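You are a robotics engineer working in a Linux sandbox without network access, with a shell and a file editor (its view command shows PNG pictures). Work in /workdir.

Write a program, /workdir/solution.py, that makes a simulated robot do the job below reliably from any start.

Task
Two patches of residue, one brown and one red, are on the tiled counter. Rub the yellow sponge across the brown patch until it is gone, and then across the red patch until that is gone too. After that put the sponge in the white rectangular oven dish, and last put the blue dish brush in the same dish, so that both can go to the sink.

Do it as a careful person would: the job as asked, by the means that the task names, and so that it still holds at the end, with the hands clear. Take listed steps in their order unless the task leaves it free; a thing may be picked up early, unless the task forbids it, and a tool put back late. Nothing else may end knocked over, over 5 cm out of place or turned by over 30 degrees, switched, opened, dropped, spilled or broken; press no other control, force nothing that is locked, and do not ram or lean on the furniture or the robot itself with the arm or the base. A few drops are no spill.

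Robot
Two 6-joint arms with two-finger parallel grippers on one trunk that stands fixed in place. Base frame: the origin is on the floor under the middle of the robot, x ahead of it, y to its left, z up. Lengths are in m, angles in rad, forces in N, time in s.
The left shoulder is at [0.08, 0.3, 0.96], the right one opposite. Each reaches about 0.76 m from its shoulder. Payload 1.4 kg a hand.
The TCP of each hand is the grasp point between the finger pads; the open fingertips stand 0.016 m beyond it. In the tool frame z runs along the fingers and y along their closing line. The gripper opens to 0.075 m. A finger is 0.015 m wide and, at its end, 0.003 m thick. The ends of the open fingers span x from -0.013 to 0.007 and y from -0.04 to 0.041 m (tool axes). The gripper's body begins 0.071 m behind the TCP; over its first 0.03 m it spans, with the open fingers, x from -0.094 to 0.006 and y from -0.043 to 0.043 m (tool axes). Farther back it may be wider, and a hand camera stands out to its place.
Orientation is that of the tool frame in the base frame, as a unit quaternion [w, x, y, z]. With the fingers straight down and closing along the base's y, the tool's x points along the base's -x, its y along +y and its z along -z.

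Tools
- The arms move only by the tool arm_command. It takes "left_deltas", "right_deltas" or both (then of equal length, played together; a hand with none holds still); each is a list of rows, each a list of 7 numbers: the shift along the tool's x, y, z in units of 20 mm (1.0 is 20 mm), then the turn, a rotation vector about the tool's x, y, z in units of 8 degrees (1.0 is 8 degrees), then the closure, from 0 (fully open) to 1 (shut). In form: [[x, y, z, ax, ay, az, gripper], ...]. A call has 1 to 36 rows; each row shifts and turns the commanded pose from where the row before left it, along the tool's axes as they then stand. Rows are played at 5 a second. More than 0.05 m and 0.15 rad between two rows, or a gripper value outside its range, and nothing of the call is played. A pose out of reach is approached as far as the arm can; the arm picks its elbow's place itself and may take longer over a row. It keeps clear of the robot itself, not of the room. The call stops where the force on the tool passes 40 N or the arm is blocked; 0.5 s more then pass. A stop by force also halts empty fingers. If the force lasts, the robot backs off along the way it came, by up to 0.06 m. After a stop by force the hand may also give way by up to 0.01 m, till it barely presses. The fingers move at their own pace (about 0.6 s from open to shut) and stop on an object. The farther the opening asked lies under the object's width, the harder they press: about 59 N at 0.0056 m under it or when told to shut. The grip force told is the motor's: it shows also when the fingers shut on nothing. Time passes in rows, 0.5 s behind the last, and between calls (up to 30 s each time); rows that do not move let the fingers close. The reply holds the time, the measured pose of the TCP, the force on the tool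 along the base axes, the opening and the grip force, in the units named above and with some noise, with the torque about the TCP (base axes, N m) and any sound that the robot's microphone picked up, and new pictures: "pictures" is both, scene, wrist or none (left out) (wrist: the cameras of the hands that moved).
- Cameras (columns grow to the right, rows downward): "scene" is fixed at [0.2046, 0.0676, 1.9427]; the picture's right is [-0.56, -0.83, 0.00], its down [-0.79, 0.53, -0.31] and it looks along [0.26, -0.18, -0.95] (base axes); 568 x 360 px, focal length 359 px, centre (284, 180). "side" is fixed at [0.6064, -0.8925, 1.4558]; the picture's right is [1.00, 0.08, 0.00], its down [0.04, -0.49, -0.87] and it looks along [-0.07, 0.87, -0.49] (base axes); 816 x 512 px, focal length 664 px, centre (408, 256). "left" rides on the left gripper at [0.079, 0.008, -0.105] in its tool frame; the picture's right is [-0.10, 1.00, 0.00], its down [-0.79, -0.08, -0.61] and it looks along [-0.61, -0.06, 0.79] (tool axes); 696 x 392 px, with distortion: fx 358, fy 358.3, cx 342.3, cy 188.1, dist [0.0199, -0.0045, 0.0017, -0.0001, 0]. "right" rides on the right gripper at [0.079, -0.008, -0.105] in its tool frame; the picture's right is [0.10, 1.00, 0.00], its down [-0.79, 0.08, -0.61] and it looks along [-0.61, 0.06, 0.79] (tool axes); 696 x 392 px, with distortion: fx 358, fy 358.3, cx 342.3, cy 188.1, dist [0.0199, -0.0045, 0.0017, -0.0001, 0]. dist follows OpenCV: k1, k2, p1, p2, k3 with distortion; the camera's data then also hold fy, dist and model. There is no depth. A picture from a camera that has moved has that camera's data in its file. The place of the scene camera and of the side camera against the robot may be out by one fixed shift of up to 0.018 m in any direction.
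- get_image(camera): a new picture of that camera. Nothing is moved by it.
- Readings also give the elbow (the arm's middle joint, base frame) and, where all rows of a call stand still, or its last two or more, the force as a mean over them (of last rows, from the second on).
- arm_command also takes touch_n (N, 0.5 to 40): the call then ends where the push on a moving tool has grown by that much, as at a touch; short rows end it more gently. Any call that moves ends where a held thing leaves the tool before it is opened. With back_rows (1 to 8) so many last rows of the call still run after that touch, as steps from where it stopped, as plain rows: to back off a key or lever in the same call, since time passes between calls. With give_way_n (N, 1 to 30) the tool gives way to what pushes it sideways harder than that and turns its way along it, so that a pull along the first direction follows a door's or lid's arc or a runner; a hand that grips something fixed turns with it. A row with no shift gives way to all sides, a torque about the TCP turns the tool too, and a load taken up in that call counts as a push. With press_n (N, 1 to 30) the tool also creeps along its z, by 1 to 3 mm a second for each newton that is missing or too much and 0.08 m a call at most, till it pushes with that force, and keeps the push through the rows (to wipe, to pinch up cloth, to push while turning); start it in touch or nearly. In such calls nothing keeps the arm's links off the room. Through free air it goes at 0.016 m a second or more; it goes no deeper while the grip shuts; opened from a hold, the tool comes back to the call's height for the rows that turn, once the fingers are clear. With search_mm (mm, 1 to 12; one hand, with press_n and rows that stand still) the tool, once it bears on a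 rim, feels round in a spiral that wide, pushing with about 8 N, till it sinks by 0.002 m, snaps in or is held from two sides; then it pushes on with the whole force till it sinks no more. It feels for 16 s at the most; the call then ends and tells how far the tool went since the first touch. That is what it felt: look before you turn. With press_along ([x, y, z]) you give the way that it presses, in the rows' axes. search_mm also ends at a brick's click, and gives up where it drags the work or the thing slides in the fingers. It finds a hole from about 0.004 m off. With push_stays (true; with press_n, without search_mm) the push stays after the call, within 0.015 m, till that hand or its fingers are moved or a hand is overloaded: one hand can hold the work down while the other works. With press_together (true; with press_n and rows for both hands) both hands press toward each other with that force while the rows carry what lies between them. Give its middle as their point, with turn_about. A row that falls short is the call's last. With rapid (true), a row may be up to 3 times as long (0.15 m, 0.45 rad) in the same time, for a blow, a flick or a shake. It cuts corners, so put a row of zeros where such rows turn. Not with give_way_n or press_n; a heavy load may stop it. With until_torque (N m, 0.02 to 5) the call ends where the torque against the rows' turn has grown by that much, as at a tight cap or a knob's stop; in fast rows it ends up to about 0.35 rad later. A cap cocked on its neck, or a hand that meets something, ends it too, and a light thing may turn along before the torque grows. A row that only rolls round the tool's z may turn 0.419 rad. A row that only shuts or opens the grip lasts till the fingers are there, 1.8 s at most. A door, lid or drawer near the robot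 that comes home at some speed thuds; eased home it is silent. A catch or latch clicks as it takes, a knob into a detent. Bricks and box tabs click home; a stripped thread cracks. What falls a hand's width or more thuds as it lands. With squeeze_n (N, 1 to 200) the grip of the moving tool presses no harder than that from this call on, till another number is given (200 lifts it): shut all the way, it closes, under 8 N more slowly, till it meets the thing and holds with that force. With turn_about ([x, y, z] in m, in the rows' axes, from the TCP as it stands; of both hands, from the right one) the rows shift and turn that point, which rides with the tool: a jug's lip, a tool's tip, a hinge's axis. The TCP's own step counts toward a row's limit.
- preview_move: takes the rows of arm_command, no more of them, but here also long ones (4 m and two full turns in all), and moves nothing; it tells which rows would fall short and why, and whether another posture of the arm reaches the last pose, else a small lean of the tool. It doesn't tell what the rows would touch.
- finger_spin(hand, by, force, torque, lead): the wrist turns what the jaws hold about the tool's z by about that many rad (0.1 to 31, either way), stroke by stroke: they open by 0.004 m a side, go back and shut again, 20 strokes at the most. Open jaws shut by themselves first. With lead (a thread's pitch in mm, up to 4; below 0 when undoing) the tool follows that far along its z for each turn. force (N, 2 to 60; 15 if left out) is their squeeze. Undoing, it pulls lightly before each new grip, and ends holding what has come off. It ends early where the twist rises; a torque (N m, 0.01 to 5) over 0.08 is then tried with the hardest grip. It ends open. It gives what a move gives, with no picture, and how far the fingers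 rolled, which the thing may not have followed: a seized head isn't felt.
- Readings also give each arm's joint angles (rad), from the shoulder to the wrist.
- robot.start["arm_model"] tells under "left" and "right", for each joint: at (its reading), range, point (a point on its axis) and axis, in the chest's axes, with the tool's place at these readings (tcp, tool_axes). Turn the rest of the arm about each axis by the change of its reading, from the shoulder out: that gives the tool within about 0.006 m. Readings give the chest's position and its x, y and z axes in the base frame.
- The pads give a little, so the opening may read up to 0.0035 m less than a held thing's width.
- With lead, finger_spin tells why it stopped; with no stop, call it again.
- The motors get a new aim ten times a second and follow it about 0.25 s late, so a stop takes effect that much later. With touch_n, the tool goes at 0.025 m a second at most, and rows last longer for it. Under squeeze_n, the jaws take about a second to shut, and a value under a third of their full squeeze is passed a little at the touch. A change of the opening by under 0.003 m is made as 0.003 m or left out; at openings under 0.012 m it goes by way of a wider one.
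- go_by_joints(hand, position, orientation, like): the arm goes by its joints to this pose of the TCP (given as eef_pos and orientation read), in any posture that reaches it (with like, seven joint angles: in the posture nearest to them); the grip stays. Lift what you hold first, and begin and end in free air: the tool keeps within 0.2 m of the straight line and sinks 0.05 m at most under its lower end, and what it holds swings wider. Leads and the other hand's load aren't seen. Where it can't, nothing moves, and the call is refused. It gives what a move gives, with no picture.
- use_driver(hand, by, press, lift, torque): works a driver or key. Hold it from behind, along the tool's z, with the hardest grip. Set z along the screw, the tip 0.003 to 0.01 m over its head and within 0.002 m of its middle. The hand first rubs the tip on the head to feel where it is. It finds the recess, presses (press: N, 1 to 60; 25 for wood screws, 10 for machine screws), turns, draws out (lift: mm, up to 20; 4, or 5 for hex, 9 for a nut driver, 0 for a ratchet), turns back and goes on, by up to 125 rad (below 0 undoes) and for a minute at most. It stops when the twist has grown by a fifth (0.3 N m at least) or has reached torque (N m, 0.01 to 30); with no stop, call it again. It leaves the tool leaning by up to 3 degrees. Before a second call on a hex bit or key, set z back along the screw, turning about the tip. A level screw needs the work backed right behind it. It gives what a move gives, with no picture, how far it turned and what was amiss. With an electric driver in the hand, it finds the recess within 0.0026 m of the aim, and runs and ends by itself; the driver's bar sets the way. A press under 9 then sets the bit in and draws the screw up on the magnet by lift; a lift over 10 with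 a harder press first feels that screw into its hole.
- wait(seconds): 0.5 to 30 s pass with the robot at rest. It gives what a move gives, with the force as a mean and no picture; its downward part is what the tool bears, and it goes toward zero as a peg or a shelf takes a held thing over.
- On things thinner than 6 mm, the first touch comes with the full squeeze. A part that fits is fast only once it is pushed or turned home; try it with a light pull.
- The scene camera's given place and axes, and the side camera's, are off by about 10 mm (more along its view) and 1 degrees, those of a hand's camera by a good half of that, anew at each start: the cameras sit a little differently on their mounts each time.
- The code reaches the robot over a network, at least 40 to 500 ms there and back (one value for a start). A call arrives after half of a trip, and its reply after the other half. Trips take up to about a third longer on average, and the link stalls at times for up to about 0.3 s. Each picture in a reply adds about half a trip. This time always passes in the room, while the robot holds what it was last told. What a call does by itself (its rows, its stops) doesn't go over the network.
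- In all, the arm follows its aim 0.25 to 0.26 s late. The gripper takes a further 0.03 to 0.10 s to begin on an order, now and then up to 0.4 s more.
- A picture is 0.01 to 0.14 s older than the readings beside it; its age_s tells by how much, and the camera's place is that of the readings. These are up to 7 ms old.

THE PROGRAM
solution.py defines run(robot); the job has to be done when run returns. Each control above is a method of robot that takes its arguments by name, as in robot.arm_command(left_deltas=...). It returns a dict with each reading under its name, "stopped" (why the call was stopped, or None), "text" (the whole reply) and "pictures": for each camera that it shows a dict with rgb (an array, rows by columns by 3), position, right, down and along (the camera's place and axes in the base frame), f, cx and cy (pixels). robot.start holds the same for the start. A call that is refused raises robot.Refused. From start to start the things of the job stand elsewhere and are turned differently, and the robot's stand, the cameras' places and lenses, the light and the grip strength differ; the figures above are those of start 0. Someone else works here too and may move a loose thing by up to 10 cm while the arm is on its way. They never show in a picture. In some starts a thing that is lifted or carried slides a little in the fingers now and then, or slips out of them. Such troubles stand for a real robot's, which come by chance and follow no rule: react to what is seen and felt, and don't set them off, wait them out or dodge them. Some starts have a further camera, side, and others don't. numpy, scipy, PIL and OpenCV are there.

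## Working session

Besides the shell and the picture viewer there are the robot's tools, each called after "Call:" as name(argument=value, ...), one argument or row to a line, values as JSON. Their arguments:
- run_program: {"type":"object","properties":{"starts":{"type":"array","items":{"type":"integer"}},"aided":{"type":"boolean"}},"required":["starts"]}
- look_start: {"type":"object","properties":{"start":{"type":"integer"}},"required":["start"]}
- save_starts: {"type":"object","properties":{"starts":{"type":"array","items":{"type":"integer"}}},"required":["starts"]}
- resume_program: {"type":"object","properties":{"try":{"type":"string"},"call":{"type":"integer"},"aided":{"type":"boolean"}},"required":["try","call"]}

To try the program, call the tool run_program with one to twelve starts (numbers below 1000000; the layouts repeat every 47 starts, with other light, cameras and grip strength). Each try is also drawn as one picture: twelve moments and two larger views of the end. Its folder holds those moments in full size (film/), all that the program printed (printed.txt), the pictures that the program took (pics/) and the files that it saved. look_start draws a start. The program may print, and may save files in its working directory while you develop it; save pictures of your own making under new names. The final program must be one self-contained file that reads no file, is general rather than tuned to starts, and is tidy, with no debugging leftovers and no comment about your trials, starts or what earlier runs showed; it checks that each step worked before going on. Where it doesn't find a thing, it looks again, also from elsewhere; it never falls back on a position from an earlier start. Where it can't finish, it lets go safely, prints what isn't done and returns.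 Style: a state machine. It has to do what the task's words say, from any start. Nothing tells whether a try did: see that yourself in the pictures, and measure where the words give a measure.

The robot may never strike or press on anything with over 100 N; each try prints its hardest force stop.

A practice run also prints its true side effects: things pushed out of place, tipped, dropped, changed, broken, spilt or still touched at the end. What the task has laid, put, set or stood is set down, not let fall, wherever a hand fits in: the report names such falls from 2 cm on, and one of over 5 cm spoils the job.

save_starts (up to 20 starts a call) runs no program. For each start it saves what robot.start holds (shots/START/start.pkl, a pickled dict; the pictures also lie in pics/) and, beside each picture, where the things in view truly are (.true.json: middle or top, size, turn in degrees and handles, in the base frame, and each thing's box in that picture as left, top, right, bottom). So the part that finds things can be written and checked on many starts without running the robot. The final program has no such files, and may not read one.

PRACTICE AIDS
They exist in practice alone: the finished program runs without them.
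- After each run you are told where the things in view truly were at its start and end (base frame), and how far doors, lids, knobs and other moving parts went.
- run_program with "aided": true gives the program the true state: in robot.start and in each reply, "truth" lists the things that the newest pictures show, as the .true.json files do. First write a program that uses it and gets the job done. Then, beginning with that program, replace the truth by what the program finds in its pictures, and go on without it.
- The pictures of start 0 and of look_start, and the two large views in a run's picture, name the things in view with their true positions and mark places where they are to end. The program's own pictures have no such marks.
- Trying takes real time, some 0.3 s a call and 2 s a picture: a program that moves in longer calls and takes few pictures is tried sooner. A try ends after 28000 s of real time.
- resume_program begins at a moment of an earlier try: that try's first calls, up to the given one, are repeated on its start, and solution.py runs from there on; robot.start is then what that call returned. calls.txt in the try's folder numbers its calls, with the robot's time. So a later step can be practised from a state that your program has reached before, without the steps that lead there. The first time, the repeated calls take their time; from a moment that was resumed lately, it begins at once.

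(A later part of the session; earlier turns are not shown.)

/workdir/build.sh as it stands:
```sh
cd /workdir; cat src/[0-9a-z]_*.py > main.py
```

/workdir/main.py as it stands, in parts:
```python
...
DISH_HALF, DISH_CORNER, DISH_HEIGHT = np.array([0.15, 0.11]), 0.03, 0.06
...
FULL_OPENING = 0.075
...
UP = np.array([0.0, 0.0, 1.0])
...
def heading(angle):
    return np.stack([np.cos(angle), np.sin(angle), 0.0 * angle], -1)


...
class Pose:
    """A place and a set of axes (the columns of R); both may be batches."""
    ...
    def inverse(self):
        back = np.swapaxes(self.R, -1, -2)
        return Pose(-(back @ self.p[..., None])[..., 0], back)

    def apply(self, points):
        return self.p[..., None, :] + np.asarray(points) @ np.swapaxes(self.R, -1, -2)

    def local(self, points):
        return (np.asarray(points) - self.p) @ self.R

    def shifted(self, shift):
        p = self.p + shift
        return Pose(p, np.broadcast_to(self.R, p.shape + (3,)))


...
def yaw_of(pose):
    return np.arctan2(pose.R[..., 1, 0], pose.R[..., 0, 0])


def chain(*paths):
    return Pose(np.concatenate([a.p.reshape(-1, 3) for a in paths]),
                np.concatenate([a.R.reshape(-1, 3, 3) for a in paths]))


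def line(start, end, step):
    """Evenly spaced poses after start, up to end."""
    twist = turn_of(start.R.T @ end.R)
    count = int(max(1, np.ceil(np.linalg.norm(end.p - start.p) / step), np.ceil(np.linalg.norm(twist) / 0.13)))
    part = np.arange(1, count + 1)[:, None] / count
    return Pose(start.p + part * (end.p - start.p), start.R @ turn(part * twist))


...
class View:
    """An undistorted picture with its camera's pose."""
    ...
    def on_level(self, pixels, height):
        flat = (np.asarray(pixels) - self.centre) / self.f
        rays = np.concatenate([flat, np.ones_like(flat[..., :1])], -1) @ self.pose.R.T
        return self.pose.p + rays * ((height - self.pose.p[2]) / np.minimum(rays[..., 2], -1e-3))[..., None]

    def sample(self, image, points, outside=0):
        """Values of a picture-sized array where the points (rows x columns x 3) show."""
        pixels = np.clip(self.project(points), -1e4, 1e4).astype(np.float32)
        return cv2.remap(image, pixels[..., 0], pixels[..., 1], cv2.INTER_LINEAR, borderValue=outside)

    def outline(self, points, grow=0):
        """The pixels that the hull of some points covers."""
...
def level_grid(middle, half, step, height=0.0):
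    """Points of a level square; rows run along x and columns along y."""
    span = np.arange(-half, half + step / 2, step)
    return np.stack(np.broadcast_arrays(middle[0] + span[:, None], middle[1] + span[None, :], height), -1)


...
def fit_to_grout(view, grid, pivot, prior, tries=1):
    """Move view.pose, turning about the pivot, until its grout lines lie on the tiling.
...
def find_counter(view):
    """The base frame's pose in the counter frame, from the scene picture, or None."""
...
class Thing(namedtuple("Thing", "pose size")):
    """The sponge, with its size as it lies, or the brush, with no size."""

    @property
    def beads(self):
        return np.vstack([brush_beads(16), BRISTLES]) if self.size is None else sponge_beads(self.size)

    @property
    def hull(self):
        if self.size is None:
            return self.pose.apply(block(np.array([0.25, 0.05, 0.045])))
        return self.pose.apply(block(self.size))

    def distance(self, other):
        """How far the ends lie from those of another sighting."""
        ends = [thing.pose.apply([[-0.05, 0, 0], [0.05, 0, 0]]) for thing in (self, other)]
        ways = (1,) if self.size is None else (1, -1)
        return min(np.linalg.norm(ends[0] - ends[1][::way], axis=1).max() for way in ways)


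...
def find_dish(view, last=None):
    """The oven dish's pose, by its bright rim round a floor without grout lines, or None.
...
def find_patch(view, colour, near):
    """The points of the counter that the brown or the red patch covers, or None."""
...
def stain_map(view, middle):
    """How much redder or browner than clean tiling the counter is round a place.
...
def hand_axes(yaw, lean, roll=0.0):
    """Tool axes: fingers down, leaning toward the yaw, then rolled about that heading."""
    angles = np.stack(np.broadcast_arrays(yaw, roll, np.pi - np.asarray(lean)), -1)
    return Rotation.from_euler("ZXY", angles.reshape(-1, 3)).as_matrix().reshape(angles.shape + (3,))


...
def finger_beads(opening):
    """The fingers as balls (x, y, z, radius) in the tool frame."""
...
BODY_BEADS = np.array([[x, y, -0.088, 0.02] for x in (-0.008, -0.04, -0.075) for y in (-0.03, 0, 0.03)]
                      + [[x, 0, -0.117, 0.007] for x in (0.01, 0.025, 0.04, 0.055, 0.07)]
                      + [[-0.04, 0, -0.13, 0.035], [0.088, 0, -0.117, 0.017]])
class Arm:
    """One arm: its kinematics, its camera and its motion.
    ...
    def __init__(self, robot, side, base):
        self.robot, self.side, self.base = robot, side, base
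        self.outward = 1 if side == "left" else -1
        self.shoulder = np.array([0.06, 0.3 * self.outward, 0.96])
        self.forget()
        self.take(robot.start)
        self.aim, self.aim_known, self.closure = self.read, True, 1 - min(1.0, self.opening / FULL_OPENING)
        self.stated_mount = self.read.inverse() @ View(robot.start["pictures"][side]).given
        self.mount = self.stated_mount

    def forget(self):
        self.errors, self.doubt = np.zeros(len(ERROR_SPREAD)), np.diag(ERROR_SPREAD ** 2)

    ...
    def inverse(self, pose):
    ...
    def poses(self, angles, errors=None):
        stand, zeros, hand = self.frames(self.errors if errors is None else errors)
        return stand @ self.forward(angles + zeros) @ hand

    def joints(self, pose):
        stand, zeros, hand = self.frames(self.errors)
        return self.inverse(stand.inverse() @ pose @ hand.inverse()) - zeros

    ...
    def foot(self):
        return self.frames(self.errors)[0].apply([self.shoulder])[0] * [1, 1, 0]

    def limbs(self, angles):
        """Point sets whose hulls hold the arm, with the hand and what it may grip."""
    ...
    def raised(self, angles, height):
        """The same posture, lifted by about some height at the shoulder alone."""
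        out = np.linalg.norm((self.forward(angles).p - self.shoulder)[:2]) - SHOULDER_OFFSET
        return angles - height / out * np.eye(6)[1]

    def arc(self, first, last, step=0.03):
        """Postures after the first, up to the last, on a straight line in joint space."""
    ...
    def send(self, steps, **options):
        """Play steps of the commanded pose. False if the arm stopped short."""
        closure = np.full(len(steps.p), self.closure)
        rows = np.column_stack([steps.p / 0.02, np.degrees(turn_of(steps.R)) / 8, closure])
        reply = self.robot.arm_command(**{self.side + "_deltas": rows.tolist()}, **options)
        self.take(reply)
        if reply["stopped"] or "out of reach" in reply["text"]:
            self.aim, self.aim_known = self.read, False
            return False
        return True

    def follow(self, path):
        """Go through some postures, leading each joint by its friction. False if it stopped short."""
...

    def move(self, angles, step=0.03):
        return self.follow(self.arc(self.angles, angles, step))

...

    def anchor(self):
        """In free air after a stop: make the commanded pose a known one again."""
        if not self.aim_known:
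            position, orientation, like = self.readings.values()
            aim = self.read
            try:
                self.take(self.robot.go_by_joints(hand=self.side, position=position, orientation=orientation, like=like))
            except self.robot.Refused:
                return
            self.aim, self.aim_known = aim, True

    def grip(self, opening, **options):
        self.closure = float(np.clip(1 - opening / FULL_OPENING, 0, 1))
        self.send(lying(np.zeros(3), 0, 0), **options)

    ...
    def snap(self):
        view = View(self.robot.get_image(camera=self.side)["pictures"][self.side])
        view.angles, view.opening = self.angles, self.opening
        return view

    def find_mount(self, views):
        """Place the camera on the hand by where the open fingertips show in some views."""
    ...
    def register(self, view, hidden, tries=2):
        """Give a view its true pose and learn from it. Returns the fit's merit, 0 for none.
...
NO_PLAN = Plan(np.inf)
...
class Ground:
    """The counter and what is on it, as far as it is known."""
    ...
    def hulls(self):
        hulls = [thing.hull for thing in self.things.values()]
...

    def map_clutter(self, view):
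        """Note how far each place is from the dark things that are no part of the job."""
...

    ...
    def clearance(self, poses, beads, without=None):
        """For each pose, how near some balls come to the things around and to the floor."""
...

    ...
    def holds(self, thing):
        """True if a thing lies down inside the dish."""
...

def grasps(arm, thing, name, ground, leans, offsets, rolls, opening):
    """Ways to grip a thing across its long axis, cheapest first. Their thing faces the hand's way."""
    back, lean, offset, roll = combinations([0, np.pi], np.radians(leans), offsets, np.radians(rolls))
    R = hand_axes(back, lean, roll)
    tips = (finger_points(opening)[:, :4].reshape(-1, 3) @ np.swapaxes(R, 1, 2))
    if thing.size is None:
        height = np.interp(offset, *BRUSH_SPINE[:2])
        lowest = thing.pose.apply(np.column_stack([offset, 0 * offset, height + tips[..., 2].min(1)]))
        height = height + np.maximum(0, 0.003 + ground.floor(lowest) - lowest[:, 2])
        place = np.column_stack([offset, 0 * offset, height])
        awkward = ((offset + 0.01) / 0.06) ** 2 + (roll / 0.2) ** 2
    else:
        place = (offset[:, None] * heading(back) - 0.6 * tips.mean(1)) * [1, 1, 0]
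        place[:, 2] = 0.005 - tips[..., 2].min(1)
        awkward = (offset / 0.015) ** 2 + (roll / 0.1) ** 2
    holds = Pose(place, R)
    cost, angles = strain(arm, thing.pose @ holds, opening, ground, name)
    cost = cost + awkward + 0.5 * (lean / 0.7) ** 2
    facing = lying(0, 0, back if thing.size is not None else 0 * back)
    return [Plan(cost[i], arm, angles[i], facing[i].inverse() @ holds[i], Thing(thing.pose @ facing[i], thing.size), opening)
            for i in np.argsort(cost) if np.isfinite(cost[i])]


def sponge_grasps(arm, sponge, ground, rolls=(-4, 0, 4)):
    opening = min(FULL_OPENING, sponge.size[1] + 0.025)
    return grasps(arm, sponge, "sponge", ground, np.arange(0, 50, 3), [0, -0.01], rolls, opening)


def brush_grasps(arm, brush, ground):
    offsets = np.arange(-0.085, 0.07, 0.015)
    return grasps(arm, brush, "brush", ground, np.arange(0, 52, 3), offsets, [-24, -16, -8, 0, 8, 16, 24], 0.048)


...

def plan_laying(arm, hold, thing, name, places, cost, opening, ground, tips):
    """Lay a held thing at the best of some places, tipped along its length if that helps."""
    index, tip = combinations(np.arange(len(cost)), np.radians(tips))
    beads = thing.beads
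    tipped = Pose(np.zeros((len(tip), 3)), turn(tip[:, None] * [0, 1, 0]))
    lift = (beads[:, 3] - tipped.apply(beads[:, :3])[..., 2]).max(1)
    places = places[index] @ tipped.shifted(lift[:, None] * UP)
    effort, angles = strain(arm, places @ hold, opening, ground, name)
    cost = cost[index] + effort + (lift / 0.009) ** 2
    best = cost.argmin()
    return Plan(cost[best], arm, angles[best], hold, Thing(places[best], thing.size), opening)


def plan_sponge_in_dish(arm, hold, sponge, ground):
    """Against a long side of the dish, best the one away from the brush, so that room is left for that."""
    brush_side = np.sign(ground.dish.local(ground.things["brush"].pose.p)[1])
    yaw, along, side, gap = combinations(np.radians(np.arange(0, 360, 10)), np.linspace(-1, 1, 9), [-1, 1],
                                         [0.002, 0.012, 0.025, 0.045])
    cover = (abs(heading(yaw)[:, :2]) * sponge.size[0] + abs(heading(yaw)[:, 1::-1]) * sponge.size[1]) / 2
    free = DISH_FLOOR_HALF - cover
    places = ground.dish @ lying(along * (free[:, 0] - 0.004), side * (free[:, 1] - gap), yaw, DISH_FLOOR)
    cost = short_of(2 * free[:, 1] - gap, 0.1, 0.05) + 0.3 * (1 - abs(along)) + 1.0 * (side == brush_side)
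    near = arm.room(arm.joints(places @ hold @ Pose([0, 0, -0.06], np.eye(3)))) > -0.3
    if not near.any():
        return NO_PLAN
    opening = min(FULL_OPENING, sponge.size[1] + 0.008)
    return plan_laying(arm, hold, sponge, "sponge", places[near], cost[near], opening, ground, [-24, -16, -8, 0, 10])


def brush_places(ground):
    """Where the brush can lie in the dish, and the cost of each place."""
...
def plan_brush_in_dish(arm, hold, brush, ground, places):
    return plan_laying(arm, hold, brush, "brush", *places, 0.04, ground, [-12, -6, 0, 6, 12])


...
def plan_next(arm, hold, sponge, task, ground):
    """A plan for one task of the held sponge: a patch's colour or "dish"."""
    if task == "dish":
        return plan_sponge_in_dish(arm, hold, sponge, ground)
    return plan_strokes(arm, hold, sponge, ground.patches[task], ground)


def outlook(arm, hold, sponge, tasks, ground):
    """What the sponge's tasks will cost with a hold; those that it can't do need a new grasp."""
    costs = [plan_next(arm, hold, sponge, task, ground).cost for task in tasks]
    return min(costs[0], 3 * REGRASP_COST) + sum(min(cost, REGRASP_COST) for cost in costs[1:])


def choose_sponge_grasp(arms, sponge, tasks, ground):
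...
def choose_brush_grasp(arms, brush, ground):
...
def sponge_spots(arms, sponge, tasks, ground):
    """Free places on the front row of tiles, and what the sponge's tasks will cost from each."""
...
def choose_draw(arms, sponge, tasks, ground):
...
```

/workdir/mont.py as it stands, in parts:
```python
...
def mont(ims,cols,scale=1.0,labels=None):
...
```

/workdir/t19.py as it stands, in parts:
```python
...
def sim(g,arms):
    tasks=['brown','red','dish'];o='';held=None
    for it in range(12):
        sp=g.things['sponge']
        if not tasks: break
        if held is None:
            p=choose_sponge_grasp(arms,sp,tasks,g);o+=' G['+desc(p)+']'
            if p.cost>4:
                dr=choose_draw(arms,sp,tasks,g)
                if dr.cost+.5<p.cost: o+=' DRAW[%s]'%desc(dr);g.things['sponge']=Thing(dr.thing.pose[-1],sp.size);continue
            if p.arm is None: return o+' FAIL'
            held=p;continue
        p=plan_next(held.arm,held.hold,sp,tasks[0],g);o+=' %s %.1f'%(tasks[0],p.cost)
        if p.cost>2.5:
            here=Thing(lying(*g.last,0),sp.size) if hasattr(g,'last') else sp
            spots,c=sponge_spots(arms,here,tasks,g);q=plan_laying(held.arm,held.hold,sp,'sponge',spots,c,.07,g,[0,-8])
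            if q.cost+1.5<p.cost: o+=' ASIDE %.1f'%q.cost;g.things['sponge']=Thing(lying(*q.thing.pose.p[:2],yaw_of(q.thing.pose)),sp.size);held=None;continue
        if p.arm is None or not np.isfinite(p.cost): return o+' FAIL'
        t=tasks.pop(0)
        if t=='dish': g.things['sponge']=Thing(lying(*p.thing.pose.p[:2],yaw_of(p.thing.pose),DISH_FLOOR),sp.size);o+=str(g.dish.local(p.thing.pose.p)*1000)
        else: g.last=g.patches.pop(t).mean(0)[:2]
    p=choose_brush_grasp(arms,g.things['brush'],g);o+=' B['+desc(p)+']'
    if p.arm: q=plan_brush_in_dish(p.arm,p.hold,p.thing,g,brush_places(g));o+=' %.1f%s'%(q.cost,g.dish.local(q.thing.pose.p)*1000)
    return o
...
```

```bash
cd /workdir && python3 - <<'E'
import re
p='src/c_arm.py';s=open(p).read()
s=s.replace('''        self.take(reply)
        if reply["stopped"] or "out of reach" in reply["text"]:
            self.aim, self.aim_known = self.read, False
            return False
        return True
''','''        self.take(reply)
        self.blocked = bool(reply["stopped"]) and "left the tool" not in reply["stopped"]
        if reply["stopped"] or "out of reach" in reply["text"]:
            self.aim, self.aim_known = self.read, False
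            return False
        return True
''')
s=s.replace('''        self.stated_mount = self.read.inverse()''','''        self.blocked = False
        self.stated_mount = self.read.inverse()''')
a=s.index('    def move(self, angles');b=s.index('    def anchor(self)')
s=s[:a]+s[b:]
open(p,'w').write(s)
p='src/d_plan.py';s=open(p).read()
s=s.replace('''a patch's colour or "dish"."""
    if task == "dish":''','''a patch's colour, or "sponge" to put it in the dish."""
    if task == "sponge":''')
s=s.replace('''for task in tasks]
    return min(costs[0]''','''for task in tasks if task != "brush"]
    return min(costs[0]''')
open(p,'w').write(s)
p='t19.py';s=open(p).read()
s=s.replace("['brown','red','dish']","['brown','red','sponge']").replace("t=='dish'","t=='sponge'")
open(p,'w').write(s)
E
cat > src/e_job.py <<'E'
# --------------------------------------------------------------------------
# Moving and looking
# --------------------------------------------------------------------------

class Setback(Exception):
    """A step went wrong in a way that another try may mend."""


class Stuck(Exception):
    """The job can't go on."""


# Where a hand looks at the tiles: further reach, swing, the hand's yaw and its lean.
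LOOKOUTS = [(0.0, 0.0, 0.0, 0.21), (0.04, -0.25, -0.87, 0.35), (0.04, 0.1, 0.87, 0.38), (0.09, -0.1, -0.17, 0.52),
            (0.06, -0.45, -0.3, 0.35), (0.06, 0.2, 0.3, 0.3), (0.12, -0.3, 0.3, 0.45)]
FINDERS = {"sponge": find_sponge, "brush": find_brush}


class Worker:
    """The robot at the counter, with what it knows and what it holds."""

    def __init__(self, robot):
        self.robot, self.ground = robot, Ground()
        self.base, self.cameras, self.arms, self.all_arms = None, {}, [], []
        self.held = None

    # Motion.

    def check_hold(self):
        if self.held is not None:
            arm = self.held.arm
            if arm.grip_force < 1.5 or arm.opening < 0.004:
                name, self.held = self.held.thing.name, None
                raise Setback(f"the {name} isn't in the hand")

    def go(self, arm, path):
        """Follow some postures, and go on after a stop that has a harmless cause."""
        for _ in range(4):
            through = arm.follow(path)
            self.check_hold()
            if through:
                return
            if arm.blocked:
                raise Setback("the hand has met something")
            path = path[np.linalg.norm(path - arm.angles, axis=1).argmin():]

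    def move(self, arm, angles, step=0.03):
        self.go(arm, arm.arc(arm.angles, angles, step))

    def settle(self, arm, angles, tolerance):
        """Go to a posture gently and correct what is missed."""
        asked, wanted = angles, arm.poses(angles).p
        for _ in range(3):
            self.move(arm, asked, 0.01)
            if np.linalg.norm(arm.pose.p - wanted) < tolerance:
                return
            asked = asked + 0.7 * np.clip(angles - arm.angles, -0.015, 0.015)

    def bulk(self, arm):
        """The hand and what it holds as balls in the tool frame, and the name of what it holds."""
        beads = [finger_beads(arm.opening), BODY_BEADS]
        if self.held is None or self.held.arm is not arm:
            return np.vstack(beads), None
        load = self.held.thing.beads
        beads.append(np.column_stack([self.held.hold.local(load[:, :3]), load[:, 3]]))
        return np.vstack(beads), self.held.thing.name

    def lifted(self, arm, angles, height):
        """The posture, raised if need be until the hand and its load are at least that high."""
        beads, _ = self.bulk(arm)
        for _ in range(3):
            lowest = (arm.poses(angles).apply(beads[:, :3])[:, 2] - beads[:, 3]).min()
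            angles = arm.raised(angles, max(0.0, height - lowest))
        return angles

    def travel(self, arm, goal, least=0.1):
        """Go up, across and down to a posture, no lower than some height and clear of the things."""
        beads, name = self.bulk(arm)
        for height in np.arange(least, 0.2, 0.01):
            first, last = self.lifted(arm, arm.angles, height), self.lifted(arm, goal, height)
            across = arm.arc(first, last)
            gap, over = self.ground.clearance(arm.poses(across), beads, name)
            if gap.min() > 0.018 and over.min() > least - 0.015:
                break
        self.go(arm, np.vstack([arm.arc(arm.angles, first), first, across, last, arm.arc(last, goal, 0.02)]))
        arm.anchor()

    def rise(self, arm):
        """Bring a hand that hangs before the counter straight up."""
        pose = arm.pose
        if pose.p[2] < 0.09:
            top = Pose([pose.p[0] - 0.01, pose.p[1], 0.11], hand_axes(yaw_of(pose) + np.pi, 0.14))
            self.go(arm, arm.joints(line(pose, top, 0.03)))

    def park(self, arm):
        """Draw an arm back from the counter and out of the cameras' way."""
        swing = arm.outward * max(0.35, np.arccos(np.clip((-0.13 - arm.foot[0]) / 0.24, -1, 1)))
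        place = Pose(arm.foot + 0.24 * heading(swing) + 0.12 * UP, hand_axes(swing, 0.26))
        if np.linalg.norm(arm.pose.p - place.p) > 0.03:
            self.travel(arm, arm.joints(place))

    # Looking.

    def picture(self, camera):
        return View(self.robot.get_image(camera=camera)["pictures"][camera])

    def place_cameras(self):
        """Find where the robot and its fixed cameras stand against the counter."""
        names = [name for name in ("scene", "side") if name in self.robot.start["pictures"]]
        for name in 3 * names:
            view = self.picture(name)
            self.base = find_counter(view)
            if self.base is not None:
                self.cameras[name] = view.pose
                return
        raise Stuck("the counter doesn't show")

    def overview(self, camera="scene"):
        """A new view from a fixed camera, without what the arms hide."""
        view = self.picture(camera)
        if camera not in self.cameras:
            view.pose = self.base @ view.given
            middle = np.array([0.2, view.on_level(view.centre, 0.0)[1], 0.0])
            fit_to_grout(view, level_grid(middle, 0.5, 0.002), middle, np.diag([0.02] * 6) ** 2, 8)
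            self.cameras[camera] = view.pose
        view.pose = self.cameras[camera]
        for arm in self.all_arms:
            for points in self.outlines(arm, arm.angles):
                view.usable &= ~view.outline(points, 2)
        return view

    def outlines(self, arm, angles):
        """Point sets whose hulls hold an arm in some posture, with its load."""
        if self.held is None or self.held.arm is not arm:
            return arm.limbs(angles)
        return arm.limbs(angles) + [self.held.thing._replace(pose=arm.poses(angles) @ self.held.hold.inverse()).hull]

    def look_out(self, arm, reach, swing, yaw, lean):
        out = np.clip(-arm.foot[0], 0.29, 0.36) + reach
        place = arm.foot + out * heading(arm.outward * swing) + 0.12 * UP
        self.travel(arm, arm.joints(Pose(place, hand_axes(arm.outward * yaw, lean))))
        return arm.snap()

    def calibrate(self, arm):
        """Show the tiles to a hand's camera until the arm's errors are known."""
        arm.grip(FULL_OPENING)
        views = []
        for lookout in LOOKOUTS:
            views.append(self.look_out(arm, *lookout))
            if len(views) >= 4:
                arm.find_mount(views)
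                if arm.calibrate(views, self.ground.hulls()):
                    return True
        arm.forget()
        return False

    def other_views(self):
        """Further views of the counter, from the fixed cameras and then from the free hands."""
        for camera in ("scene", "side"):
            if camera in self.robot.start["pictures"]:
                yield self.overview(camera)
        for arm in self.arms:
            for lookout in LOOKOUTS[3:]:
                view = self.look_out(arm, *lookout)
                arm.register(view, self.ground.hulls())
                yield view
            self.park(arm)

    def locate(self, name, finder, view):
        """What a finder makes of a view or, failing that, of other ones."""
        found, views = finder(view), self.other_views()
        while found is None:
            view = next(views, None)
            if view is None:
                raise Stuck(f"the {name} doesn't show")
            found = finder(view)
        for arm in self.arms:
            self.park(arm)
        return found

    def look_closely(self, arm, thing):
        """A thing under the hand as the hand's camera shows it, or None."""
        view = arm.snap()
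        arm.register(view, self.ground.hulls())
        return FINDERS[thing.name](view, self.ground, thing)


# --------------------------------------------------------------------------
# The job
# --------------------------------------------------------------------------

class State(Enum):
    SURVEY = auto()
    REVIEW = auto()
    CHOOSE = auto()
    DRAW = auto()
    TAKE = auto()
    WIPE = auto()
    SET_ASIDE = auto()
    STOW = auto()
    RECOVER = auto()
    DONE = auto()


TASKS = {"brown": "wipe off the brown patch", "red": "wipe off the red patch",
         "sponge": "put the sponge in the dish", "brush": "put the brush in the dish"}
MOST_VISITS = 24


class Job(Worker):
    """The state machine. Each state has a method of its name that returns the next state."""

    def __init__(self, robot):
        super().__init__(robot)
        self.tasks, self.laid = list(TASKS), set()
        self.plan, self.visits, self.rounds = NO_PLAN, Counter(), Counter()

    def run(self):
        state = State.SURVEY
        while state is not State.DONE:
            self.visits[state] += 1
            if self.visits[state] > MOST_VISITS:
                raise Stuck("too many tries have failed")
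            try:
                state = getattr(self, state.name.lower())()
            except Setback as setback:
                print(f"{state.name}: {setback}")
                state = State.RECOVER

    def with_load(self):
        """The state that does the next task with the thing in the hand."""
        return State.WIPE if self.tasks[0] in self.ground.patches else State.STOW

    def survey(self):
        """Place the cameras and learn the errors of the arms that reach the counter."""
        self.place_cameras()
        self.all_arms = [Arm(self.robot, side, self.base) for side in ("left", "right")]
        self.arms = [arm for arm in self.all_arms if arm.foot[0] > -0.55]
        for arm in self.arms:
            self.rise(arm)
        for arm in self.arms:
            print(arm.side, self.calibrate(arm))
            self.park(arm)
        return State.REVIEW

    def review(self):
        """With the arms out of the way, find everything and see what is left to do."""
        for arm in self.arms:
            self.park(arm)
        ground, view = self.ground, self.overview()
        ground.dish = self.locate("dish", lambda v: find_dish(v, ground.dish) or find_dish(v), view)
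        for name, finder in FINDERS.items():
            ground.things[name] = self.locate(name, lambda v: finder(v, ground), view)
        for colour in ("brown", "red"):
            if colour in self.tasks and colour not in ground.patches:
                near = ground.things["sponge"].pose.p
                ground.patches[colour] = self.locate(colour + " patch", lambda v: find_patch(v, colour, near), view)
        ground.map_clutter(view)
        self.laid = {name for name in self.laid if ground.holds(ground.things[name])}
        self.tasks = [task for task in TASKS if task in ground.patches or task in FINDERS and task not in self.laid]
        return State.CHOOSE if self.tasks else State.DONE

    def choose(self):
        """Choose the hand and the grasp; a sponge that lies badly is first drawn to a better place."""
        ground = self.ground
        if self.tasks[0] == "brush":
            self.plan = choose_brush_grasp(self.arms, ground.things["brush"], ground)
        else:
            self.plan = choose_sponge_grasp(self.arms, ground.things["sponge"], self.tasks, ground)
            if self.plan.cost > 4 + self.visits[State.DRAW]:
                draw = choose_draw(self.arms, ground.things["sponge"], self.tasks, ground)
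                if draw.cost + 0.5 < self.plan.cost:
                    self.plan = draw
                    return State.DRAW
        if not np.isfinite(self.plan.cost):
            raise Stuck("no hand can grip what comes next")
        return State.TAKE

    def hover(self, plan, thing):
        """Bring the open hand over a thing. Returns the thing as seen from there, or None if it has moved."""
        arm = plan.arm
        for other in self.arms:
            if other is not arm:
                self.park(other)
        arm.grip(plan.opening)
        self.travel(arm, arm.raised(arm.joints(thing.pose @ plan.hold), 0.05))
        seen = self.look_closely(arm, thing)
        if seen is None:
            raise Setback(f"the {thing.name} isn't where it was")
        self.ground.things[thing.name] = seen
        return seen if seen.distance(thing) < 0.015 else None

    def draw(self):
        """Press the fingertips on the sponge and slide it."""
        arm, path = self.plan.arm, self.plan.thing.pose
        if self.hover(self.plan, self.plan.thing._replace(pose=path[0])) is None:
            return State.CHOOSE
        postures = arm.joints(path @ self.plan.hold.shifted(-0.013 * UP))
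        self.move(arm, postures[0], 0.008)
        self.go(arm, postures)
        self.move(arm, arm.raised(arm.angles, 0.05), 0.015)
        return State.REVIEW

    def take(self):
        """Grip the sponge or the brush and lift it a little."""
        plan, arm = self.plan, self.plan.arm
        thing = self.hover(plan, plan.thing)
        if thing is None:
            return State.CHOOSE
        angles = arm.joints(thing.pose @ plan.hold)
        self.settle(arm, arm.raised(angles, 0.04), 0.003)
        self.settle(arm, angles, 0.004)
        hold = plan.hold.shifted((thing.pose.local(arm.pose.p) - plan.hold.p) * [1, 0, 1])
        arm.grip(0.0 if thing.size is None else 0.75 * thing.size[1])
        self.held = plan._replace(hold=hold, thing=thing)
        self.move(arm, arm.raised(angles, 0.025), 0.01)
        return self.with_load()

    def plan_or_set_aside(self):
        """The plan for the held sponge's next task, or None if a new grasp is the better way."""
        arm, hold, sponge = self.held.arm, self.held.hold, self.held.thing
        plan = plan_next(arm, hold, sponge, self.tasks[0], self.ground)
        if plan.cost > 2.5 + self.visits[State.SET_ASIDE]:
            here = sponge._replace(pose=arm.pose @ hold.inverse())
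            spots = sponge_spots(self.arms, here, self.tasks, self.ground)
            self.plan = plan_laying(arm, hold, sponge, *spots, 0.07, self.ground, [0, -8])
            if self.plan.cost + 1.5 < plan.cost:
                return None
        if not np.isfinite(plan.cost):
            raise Stuck("the next place is out of reach")
        return plan

    def wipe(self):
        """Rub the sponge over what is left of a patch, and look whether it is gone."""
        colour, plan = self.tasks[0], self.plan_or_set_aside()
        if plan is None:
            return State.SET_ASIDE
        arm, depth = plan.arm, 0.008 + 0.002 * min(self.rounds[colour], 3)
        turns = plan.thing.pose.shifted(-depth * UP) @ plan.hold
        lanes = arm.joints(chain(turns[0], *(line(turns[i], turns[i + 1], 0.016) for i in range(len(turns.p) - 1))))
        self.travel(arm, arm.raised(lanes[0], 0.03), 0.025)
        self.move(arm, lanes[0], 0.01)
        self.go(arm, lanes)
        self.go(arm, lanes[::-1])
        self.rounds[colour] += 1
        left = self.residue(arm, self.ground.patches[colour])
        if len(left) == 0:
            del self.ground.patches[colour]
            self.tasks.remove(colour)
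        return self.with_load()

    def residue(self, arm, patch):
        """Swing the hand aside and return the points of the counter round a patch that are still stained."""
        middle = (patch.min(0) + patch.max(0)) / 2
        radius = np.linalg.norm(patch - middle, axis=1).max() + 0.025
        view, zone = self.overview(), level_grid(middle, radius, 0.01)
        start = self.lifted(arm, arm.angles, 0.08)
        asides = [start + swing * np.eye(6)[0] for swing in np.arange(-0.9, 0.95, 0.1)]

        def drawback(angles):
            hidden = np.any([view.outline(points, 4) for points in self.outlines(arm, angles)], 0)
            return (20 * view.sample(hidden.astype(np.float32), zone).mean() + abs(angles - start).sum()
                    + 100 * max(0.0, 0.03 - arm.poses(angles).p[0]))

        self.travel(arm, min(asides, key=drawback), 0.06)
        view = self.overview()
        for points in self.ground.hulls():
            pass
        grid, tint, seen = stain_map(view, middle)
        inside = np.linalg.norm(grid - middle, axis=-1) < radius
        print("tint", np.sort(tint[inside])[::-1][[0, 5, 20, 100]].round(2), "seen", seen[inside].mean().round(2))
        return grid[inside & (tint > 0.2)]

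    def lay(self, plan):
        """From above, set the held thing down and draw the open hand up."""
        arm = plan.arm
        self.settle(arm, arm.raised(plan.angles, 0.02), 0.004)
        self.move(arm, arm.raised(plan.angles, -0.003), 0.008)
        self.held, self.ground.things[plan.thing.name] = None, plan.thing
        arm.grip(plan.opening)
        self.move(arm, self.lifted(arm, arm.angles, 0.08), 0.015)

    def set_aside(self):
        """Lay the sponge on the counter, for a better grasp or for the other hand."""
        self.travel(self.plan.arm, self.plan.arm.raised(self.plan.angles, 0.03), 0.03)
        self.lay(self.plan)
        return State.REVIEW

    def stow(self):
        """Lay the held thing in the dish, once that is seen to stand where it stood."""
        ground, arm, thing = self.ground, self.held.arm, self.held.thing
        if thing.name == "sponge":
            plan = self.plan_or_set_aside()
            if plan is None:
                return State.SET_ASIDE
        else:
            plan = plan_brush_in_dish(arm, self.held.hold, thing, ground, brush_places(ground))
        self.travel(arm, self.lifted(arm, plan.angles, DISH_HEIGHT + 0.015), 0.05)
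        dish = find_dish(self.overview(), ground.dish)
        if dish is not ground.dish:
            print("dish moved", dish and dish.p)
        self.lay(plan)
        self.laid.add(thing.name)
        return State.REVIEW

    def recover(self):
        """Lift the hands off whatever they have met, and go on with or without the load."""
        for arm in self.arms:
            if arm.pose.p[2] < 0.1:
                arm.follow(arm.arc(arm.angles, self.lifted(arm, arm.angles, 0.07), 0.015))
            arm.anchor()
        self.check_hold()
        return State.REVIEW if self.held is None else self.with_load()


def run(robot):
    job = Job(robot)
    try:
        job.run()
    except Stuck as reason:
        print(f"Stopped: {reason}. Not done: " + "; ".join(TASKS[task] for task in job.tasks))
    else:
        print("Done.")
E
python3 - <<'E'
p='/workdir/src/b_find.py';s=open(p).read()
s=s.replace('''    @property
    def beads(self):''','''    @property
    def name(self):
        return "brush" if self.size is None else "sponge"

    @property
    def beads(self):''')
open(p,'w').write(s)
p='/workdir/src/d_plan.py';s=open(p).read()
s=s.replace('def grasps(arm, thing, name, ground,','def grasps(arm, thing, ground,').replace('thing.pose @ holds, opening, ground, name)','thing.pose @ holds, opening, ground, thing.name)')
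s=s.replace('grasps(arm, sponge, "sponge", ground,','grasps(arm, sponge, ground,').replace('grasps(arm, brush, "brush", ground,','grasps(arm, brush, ground,')
s=s.replace('def plan_laying(arm, hold, thing, name, places,','def plan_laying(arm, hold, thing, places,').replace('places @ hold, opening, ground, name)','places @ hold, opening, ground, thing.name)')
s=s.replace('plan_laying(arm, hold, sponge, "sponge", ','plan_laying(arm, hold, sponge, ').replace('plan_laying(arm, hold, brush, "brush", ','plan_laying(arm, hold, brush, ')
open(p,'w').write(s)
p='/workdir/t19.py';s=open(p).read()
s=s.replace("sp,'sponge',spots","sp,spots")
open(p,'w').write(s)
E
cat > harness.py <<'E'
import sys,time,pickle,traceback
import main as M
from main import *
np.set_printoptions(precision=1,suppress=True,linewidth=220)
class Logged:
    def __init__(s,robot):
        s.r=robot;s.start=robot.start;s.Refused=robot.Refused;s.log=[('start',{},robot.start)];s.t=0;s.notes=[]
    def __getattr__(s,n):
        f=getattr(s.r,n)
        def g(**k):
            r=f(**k);s.log.append((n,k,r));s.t=r.get('time_s',s.t)
            if r.get('stopped') and not('left the tool' in r['stopped']): say(s,'  [call %d stopped: %s]'%(len(s.log)-1,r['stopped'][:90]))
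            elif r.get('stopped'): note(s,'  [call %d left-tool]'%(len(s.log)-1))
            for l in r['text'].split('\n'):
                if 'out of reach' in l or 'sound' in l or 'heard' in l: say(s,'  [call %d: %s]'%(len(s.log)-1,l[:150]))
            return r
        return g
    def truth(s,name):
        for n,k,r in reversed(s.log):
            for t in r.get('truth',[]):
                if t['name']==name: return t
def note(r,*a): r.notes.append('%3d %5.1f '%(len(r.log)-1,r.t)+' '.join(str(x) for x in a))
def say(r,*a): note(r,*a);r.brief.append(' '.join(str(x) for x in a)) if 'brief' in r.__dict__ else 0
def desc(p):
    if p is None or p.arm is None: return 'NONE'
    return '%s %.1f l%.0f r%.0f o%.0f'%(p.arm.side[0],p.cost,np.degrees(np.arctan2(abs(p.hold.R[0,2]),-p.hold.R[2,2])),np.degrees(np.arcsin(p.hold.R[2,1])),p.hold.p[0]*1000)
def tdesc(t): return 'None' if t is None else '%s %.0f'%((t.pose.p*1000).round(),np.degrees(yaw_of(t.pose)))
def wrapjob(robot):
    J=M.Job
    class D(J):
        def look_closely(s,arm,thing):
            r=J.look_closely(s,arm,thing);note(robot,' close',tdesc(thing),'->',tdesc(r));robot.brief.append('d%s'%(r and round(r.distance(thing)*1000)));return r
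        def settle(s,arm,angles,tol):
            J.settle(s,arm,angles,tol);note(robot,' settle',(arm.pose.p-arm.poses(angles).p)*1000)
        def calibrate(s,arm):
            r=J.calibrate(s,arm);note(robot,' cal',arm.side,r,(arm.mount.p-arm.stated_mount.p)*1000,arm.errors[:2]*1000,np.degrees(arm.errors[2:9]));return r
    for st in State:
        n=st.name.lower()
        if hasattr(J,n):
            def mk(n):
                def f(s):
                    t0=time.time();note(robot,n.upper())
                    if n not in('choose',): robot.brief.append(n[:4].upper())
                    r=getattr(J,n)(s)
                    if n=='choose': say(robot,'['+desc(s.plan)+']')
                    if n=='review': note(robot,' dish',s.ground.dish.p*1000,round(np.degrees(yaw_of(s.ground.dish))),{k:tdesc(t) for k,t in s.ground.things.items()},s.tasks)
                    if n in('take','wipe') and s.held: note(robot,' grip',s.held.arm.opening,s.held.arm.grip_force);robot.brief.append('g%.0f'%s.held.arm.grip_force)
                    note(robot,' real %.0fs'%(time.time()-t0))
                    return r
                return f
            setattr(D,n,mk(n))
    return D
def run(robot,save=True):
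    robot=Logged(robot);robot.brief=[]
    J=M.Job;M.Job=wrapjob(robot);M.print=lambda *a:say(robot,*a)
    try: M.run(robot)
    except Exception: print(traceback.format_exc()[-900:])
    finally:
        M.Job=J
        print(' '.join(robot.brief),'t=%.0f'%robot.t)
        if save: open('notes.txt','w').write('\n'.join(robot.notes)+'\n');pickle.dump(robot.log,open('log.pkl','wb'))
    return robot
E
cat > solution.py <<'E'
import sys; sys.path.insert(0,'/workdir')
from harness import run
E
sh build.sh; python3 -c "import harness" && python3 t19.py 0
```

```text
0   G[l 3.1 l45 r0 o-7] brown 0.3 red 0.1 sponge 2.1[-60.  20.  10.] B[r 0.9 l39 r0 o20] 0.2[ -0. -30.   6.] 5s
```

Call:
run_program(
  starts=[0],
  aided=true,
)

```text
start 0: the program ran to its end; ended at 149 s after 68 calls; force stops 0; side effects: none; picture: runs/013_start0/film.png
truly, at the start (base frame, m): sponge middle [0.531, 0.105, 0.928]; oven dish middle [0.607, -0.146, 0.942], turned -165.0 degrees; dish brush middle [0.604, -0.37, 0.932], turned -10.0 degrees; left front burner knob middle [0.364, -0.645, 0.832], turned to 128.0 degrees (shut 0.0, open 170.0); left rear burner knob middle [0.364, -0.755, 0.832], turned to 128.0 degrees (shut 0.0, open 170.0); glass pot lid middle [0.48, 0.65, 0.949], turned -90.0 degrees; top drawer middle [0.578, -0.335, 0.78], slid to 0.0 (shut 0.0, open 0.475); raw poblano pepper middle [0.739, 0.242, 0.941], turned 11.0 degrees
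truly, at the end (base frame, m): sponge middle [0.546, -0.145, 0.934]; oven dish middle [0.607, -0.146, 0.942], turned -165.0 degrees; dish brush middle [0.615, -0.177, 0.938], turned 35.0 degrees; left front burner knob middle [0.364, -0.645, 0.832], turned to 128.0 degrees (shut 0.0, open 170.0); glass pot lid middle [0.48, 0.65, 0.949], turned -90.0 degrees; left rear burner knob middle [0.364, -0.755, 0.832], turned to 128.0 degrees (shut 0.0, open 170.0); top drawer middle [0.578, -0.335, 0.78], slid to 0.0 (shut 0.0, open 0.475)
truly, parts that move: left front burner knob turns from 0 (shut) to 170 (open) degrees: 128 at the start, 128 to 128 on the way, 128 at the end; left rear burner knob turns from 0 (shut) to 170 (open) degrees: 128 at the start, 128 to 128 on the way, 128 at the end; top drawer slides from 0 (shut) to 475 (open) mm: 0 at the start, 0 to 0 on the way, 0 at the end; second drawer slides from 0 (shut) to 475 (open) mm: 0 at the start, 0 to 0 on the way, 0 at the end; kitchen scale tare button slides from 0 (shut) to 2 (open) mm: -0 at the start, -0 to -0 on the way, -0 at the end; right pan cupboard door turns from 0 (shut) to 108 (open) degrees: 0 at the start, 0 to 0 on the way, 0 at the end; dial turns from 0 (shut) to 355 (open) degrees: 0 at the start, 0 to 0 on the way, 0 at the end
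SURV left True right True REVI [l 2.9 l42 r0 o-7] TAKE d5 g6 WIPE tint [0.1 0.  0.  0. ] seen 0.92 g7 WIPE tint [0.1 0.  0.  0. ] seen 1.0 g7 STOW REVI [r 1.3 l45 r0 o35] TAKE d2 g59 STOW REVI Done. t=149
```

View /workdir/runs/013_start0/film.png

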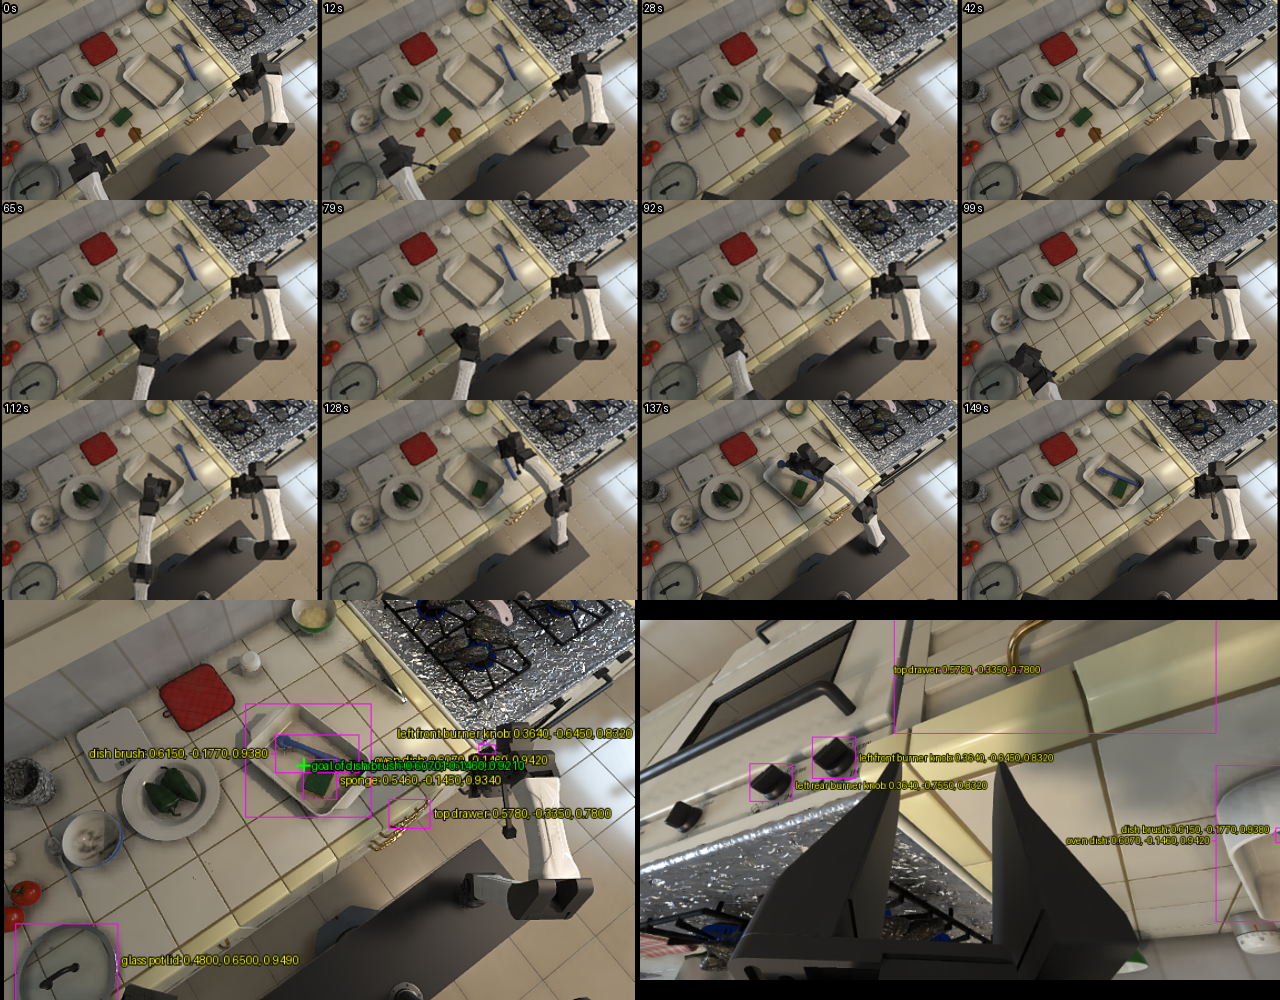

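```bash
cd /workdir && cat runs/013_start0/notes.txt; ls runs/013_start0 runs/013_start0/pics runs/013_start0/film; du -sh runs/013_start0; df -h . | tail -1
```

```text
  0   0.0 SURVEY
 10  16.2  cal left True [-10.    1.9   6.3] [-4.4 -7.2] [-0.1 -0.1 -0.1  0.3 -1.6  1.7  2.6]
 10  16.2 left True
 20  37.5  cal right True [-1.2  2.8  2.2] [-17.8  -4.1] [-0.1  0.2 -0.2 -0.1  2.5 -0.7  1.3]
 20  37.5 right True
 21  42.1  real 77s
 21  42.1 REVIEW
 22  42.1  dish [222.4 -89.4   0. ] 14 {'sponge': '[150. 167.   0.] 100', 'brush': '[ 220. -310.    0.] -11'} ['brown', 'red', 'sponge', 'brush']
 22  42.1  real 4s
 22  42.1 CHOOSE
 22  42.1 [l 2.9 l42 r0 o-7]
 22  42.1  real 1s
 22  42.1 TAKE
 25  53.6  close [150. 167.   0.] -80 -> [149. 164.   0.] -76
 27  55.8  settle [ 0.3 -0.1  2.1]
 28  57.4  settle [0.5 1.2 1.5]
 29  59.0   [call 29 left-tool]
 30  60.2  grip 0.0445 6.3
 30  60.2  real 42s
 30  60.2 WIPE
 38  82.9 tint [0.1 0.  0.  0. ] seen 0.92
 38  82.9  grip 0.0445 6.6
 38  82.9  real 92s
 38  82.9 WIPE
 45  98.8 tint [0.1 0.  0.  0. ] seen 1.0
 45  98.8  grip 0.0445 6.8
 45  98.8  real 70s
 45  98.8 STOW
 48 107.0  settle [ 0.5 -0.7 -0.7]
 51 111.5  real 40s
 51 111.5 REVIEW
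 53 118.2  dish [222.4 -89.4   0. ] 14 {'sponge': '[165. -84.   6.] 123', 'brush': '[ 220. -310.    0.] -11'} ['brush']
 53 118.2  real 13s
 53 118.2 CHOOSE
 53 118.2 [r 1.3 l45 r0 o35]
 53 118.2  real 1s
 53 118.2 TAKE
 56 127.5  close [ 220. -310.    0.] -11 -> [ 220. -310.    0.] -12
 57 129.0  settle [-0.3 -0.4 -0.7]
 58 130.5  settle [ 0.4 -1.5  2.4]
 60 133.2  grip 0.0159 59.3
 60 133.2  real 24s
 60 133.2 STOW
 63 139.5  settle [-1.2 -1.4 -1.9]
 66 144.0  real 29s
 66 144.0 REVIEW
 68 148.8  dish [222.4 -89.4   0. ] 14 {'sponge': '[166. -85.   6.] 123', 'brush': '[ 231. -120.    6.] 35'} []
 68 148.8  real 11s
 68 148.8 Done.
runs/013_start0:
calls.txt
film
film.png
log.pkl
notes.txt
pics
printed.txt
solution.py

runs/013_start0/film:
00_0s.png
01_12s.png
02_28s.png
03_42s.png
04_65s.png
05_79s.png
06_92s.png
07_99s.png
08_112s.png
09_128s.png
10_137s.png
11_149s.png

runs/013_start0/pics:
000_left.json
000_left.png
000_right.json
000_right.png
000_scene.json
000_scene.png
000_side.json
000_side.png
001_scene.json
001_scene.png
004_left.json
004_left.png
007_left.json
007_left.png
010_left.json
010_left.png
012_left.json
012_left.png
017_right.json
017_right.png
020_right.json
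020_right.png
023_right.json
023_right.png
025_right.json
025_right.png
028_scene.json
028_scene.png
032_left.json
032_left.png
047_scene.json
047_scene.png
049_scene.json
049_scene.png
055_scene.json
055_scene.png
057_scene.json
057_scene.png
060_scene.json
060_scene.png
068_scene.json
068_scene.png
072_right.json
072_right.png
079_scene.json
079_scene.png
086_scene.json
086_scene.png
31M	runs/013_start0
/dev/vda        252G  2.5G   79G   4% /
```

```bash
cd /workdir && python3 - <<'E'
import cv2
from mont import mont
R='runs/013_start0/'
fs=['pics/028_scene.png','film/04_65s.png','film/05_79s.png','pics/049_scene.png','pics/057_scene.png','pics/086_scene.png']
ims=[cv2.imread(R+f) for f in fs]
print([i.shape for i in ims])
cv2.imwrite('v/a.png',mont([cv2.resize(cv2.resize(i,(568,360))[185:285,145:285],None,fx=3,fy=3,interpolation=cv2.INTER_CUBIC) for i in ims],3,1,[f[5:] for f in fs]))
E
cat runs/013_start0/calls.txt | cut -c1-120 | sed -n 30,62p
```

```text
[(360, 568, 3), (400, 640, 3), (400, 640, 3), (360, 568, 3), (360, 568, 3), (360, 568, 3)]
30 60.2 s arm_command
31 64.7 s arm_command
32 65.5 s go_by_joints
33 66.8 s arm_command
34 72.8 s arm_command
35 78.9 s arm_command
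36 79.0 s get_image
37 82.9 s arm_command
38 83.1 s get_image
39 86.2 s arm_command
40 87.5 s arm_command
41 91.5 s arm_command
42 95.5 s arm_command
43 95.7 s get_image
44 98.8 s arm_command
45 99.0 s get_image
46 104.6 s arm_command
47 104.7 s get_image
48 107.0 s arm_command
49 108.3 s arm_command
50 109.7 s arm_command
51 111.5 s arm_command
52 118.2 s arm_command
53 118.3 s get_image
54 122.9 s arm_command
55 127.5 s arm_command
56 127.7 s get_image
57 129.0 s arm_command
58 130.5 s arm_command
59 131.9 s arm_command
60 133.2 s arm_command
61 136.8 s arm_command
62 137.0 s get_image
```

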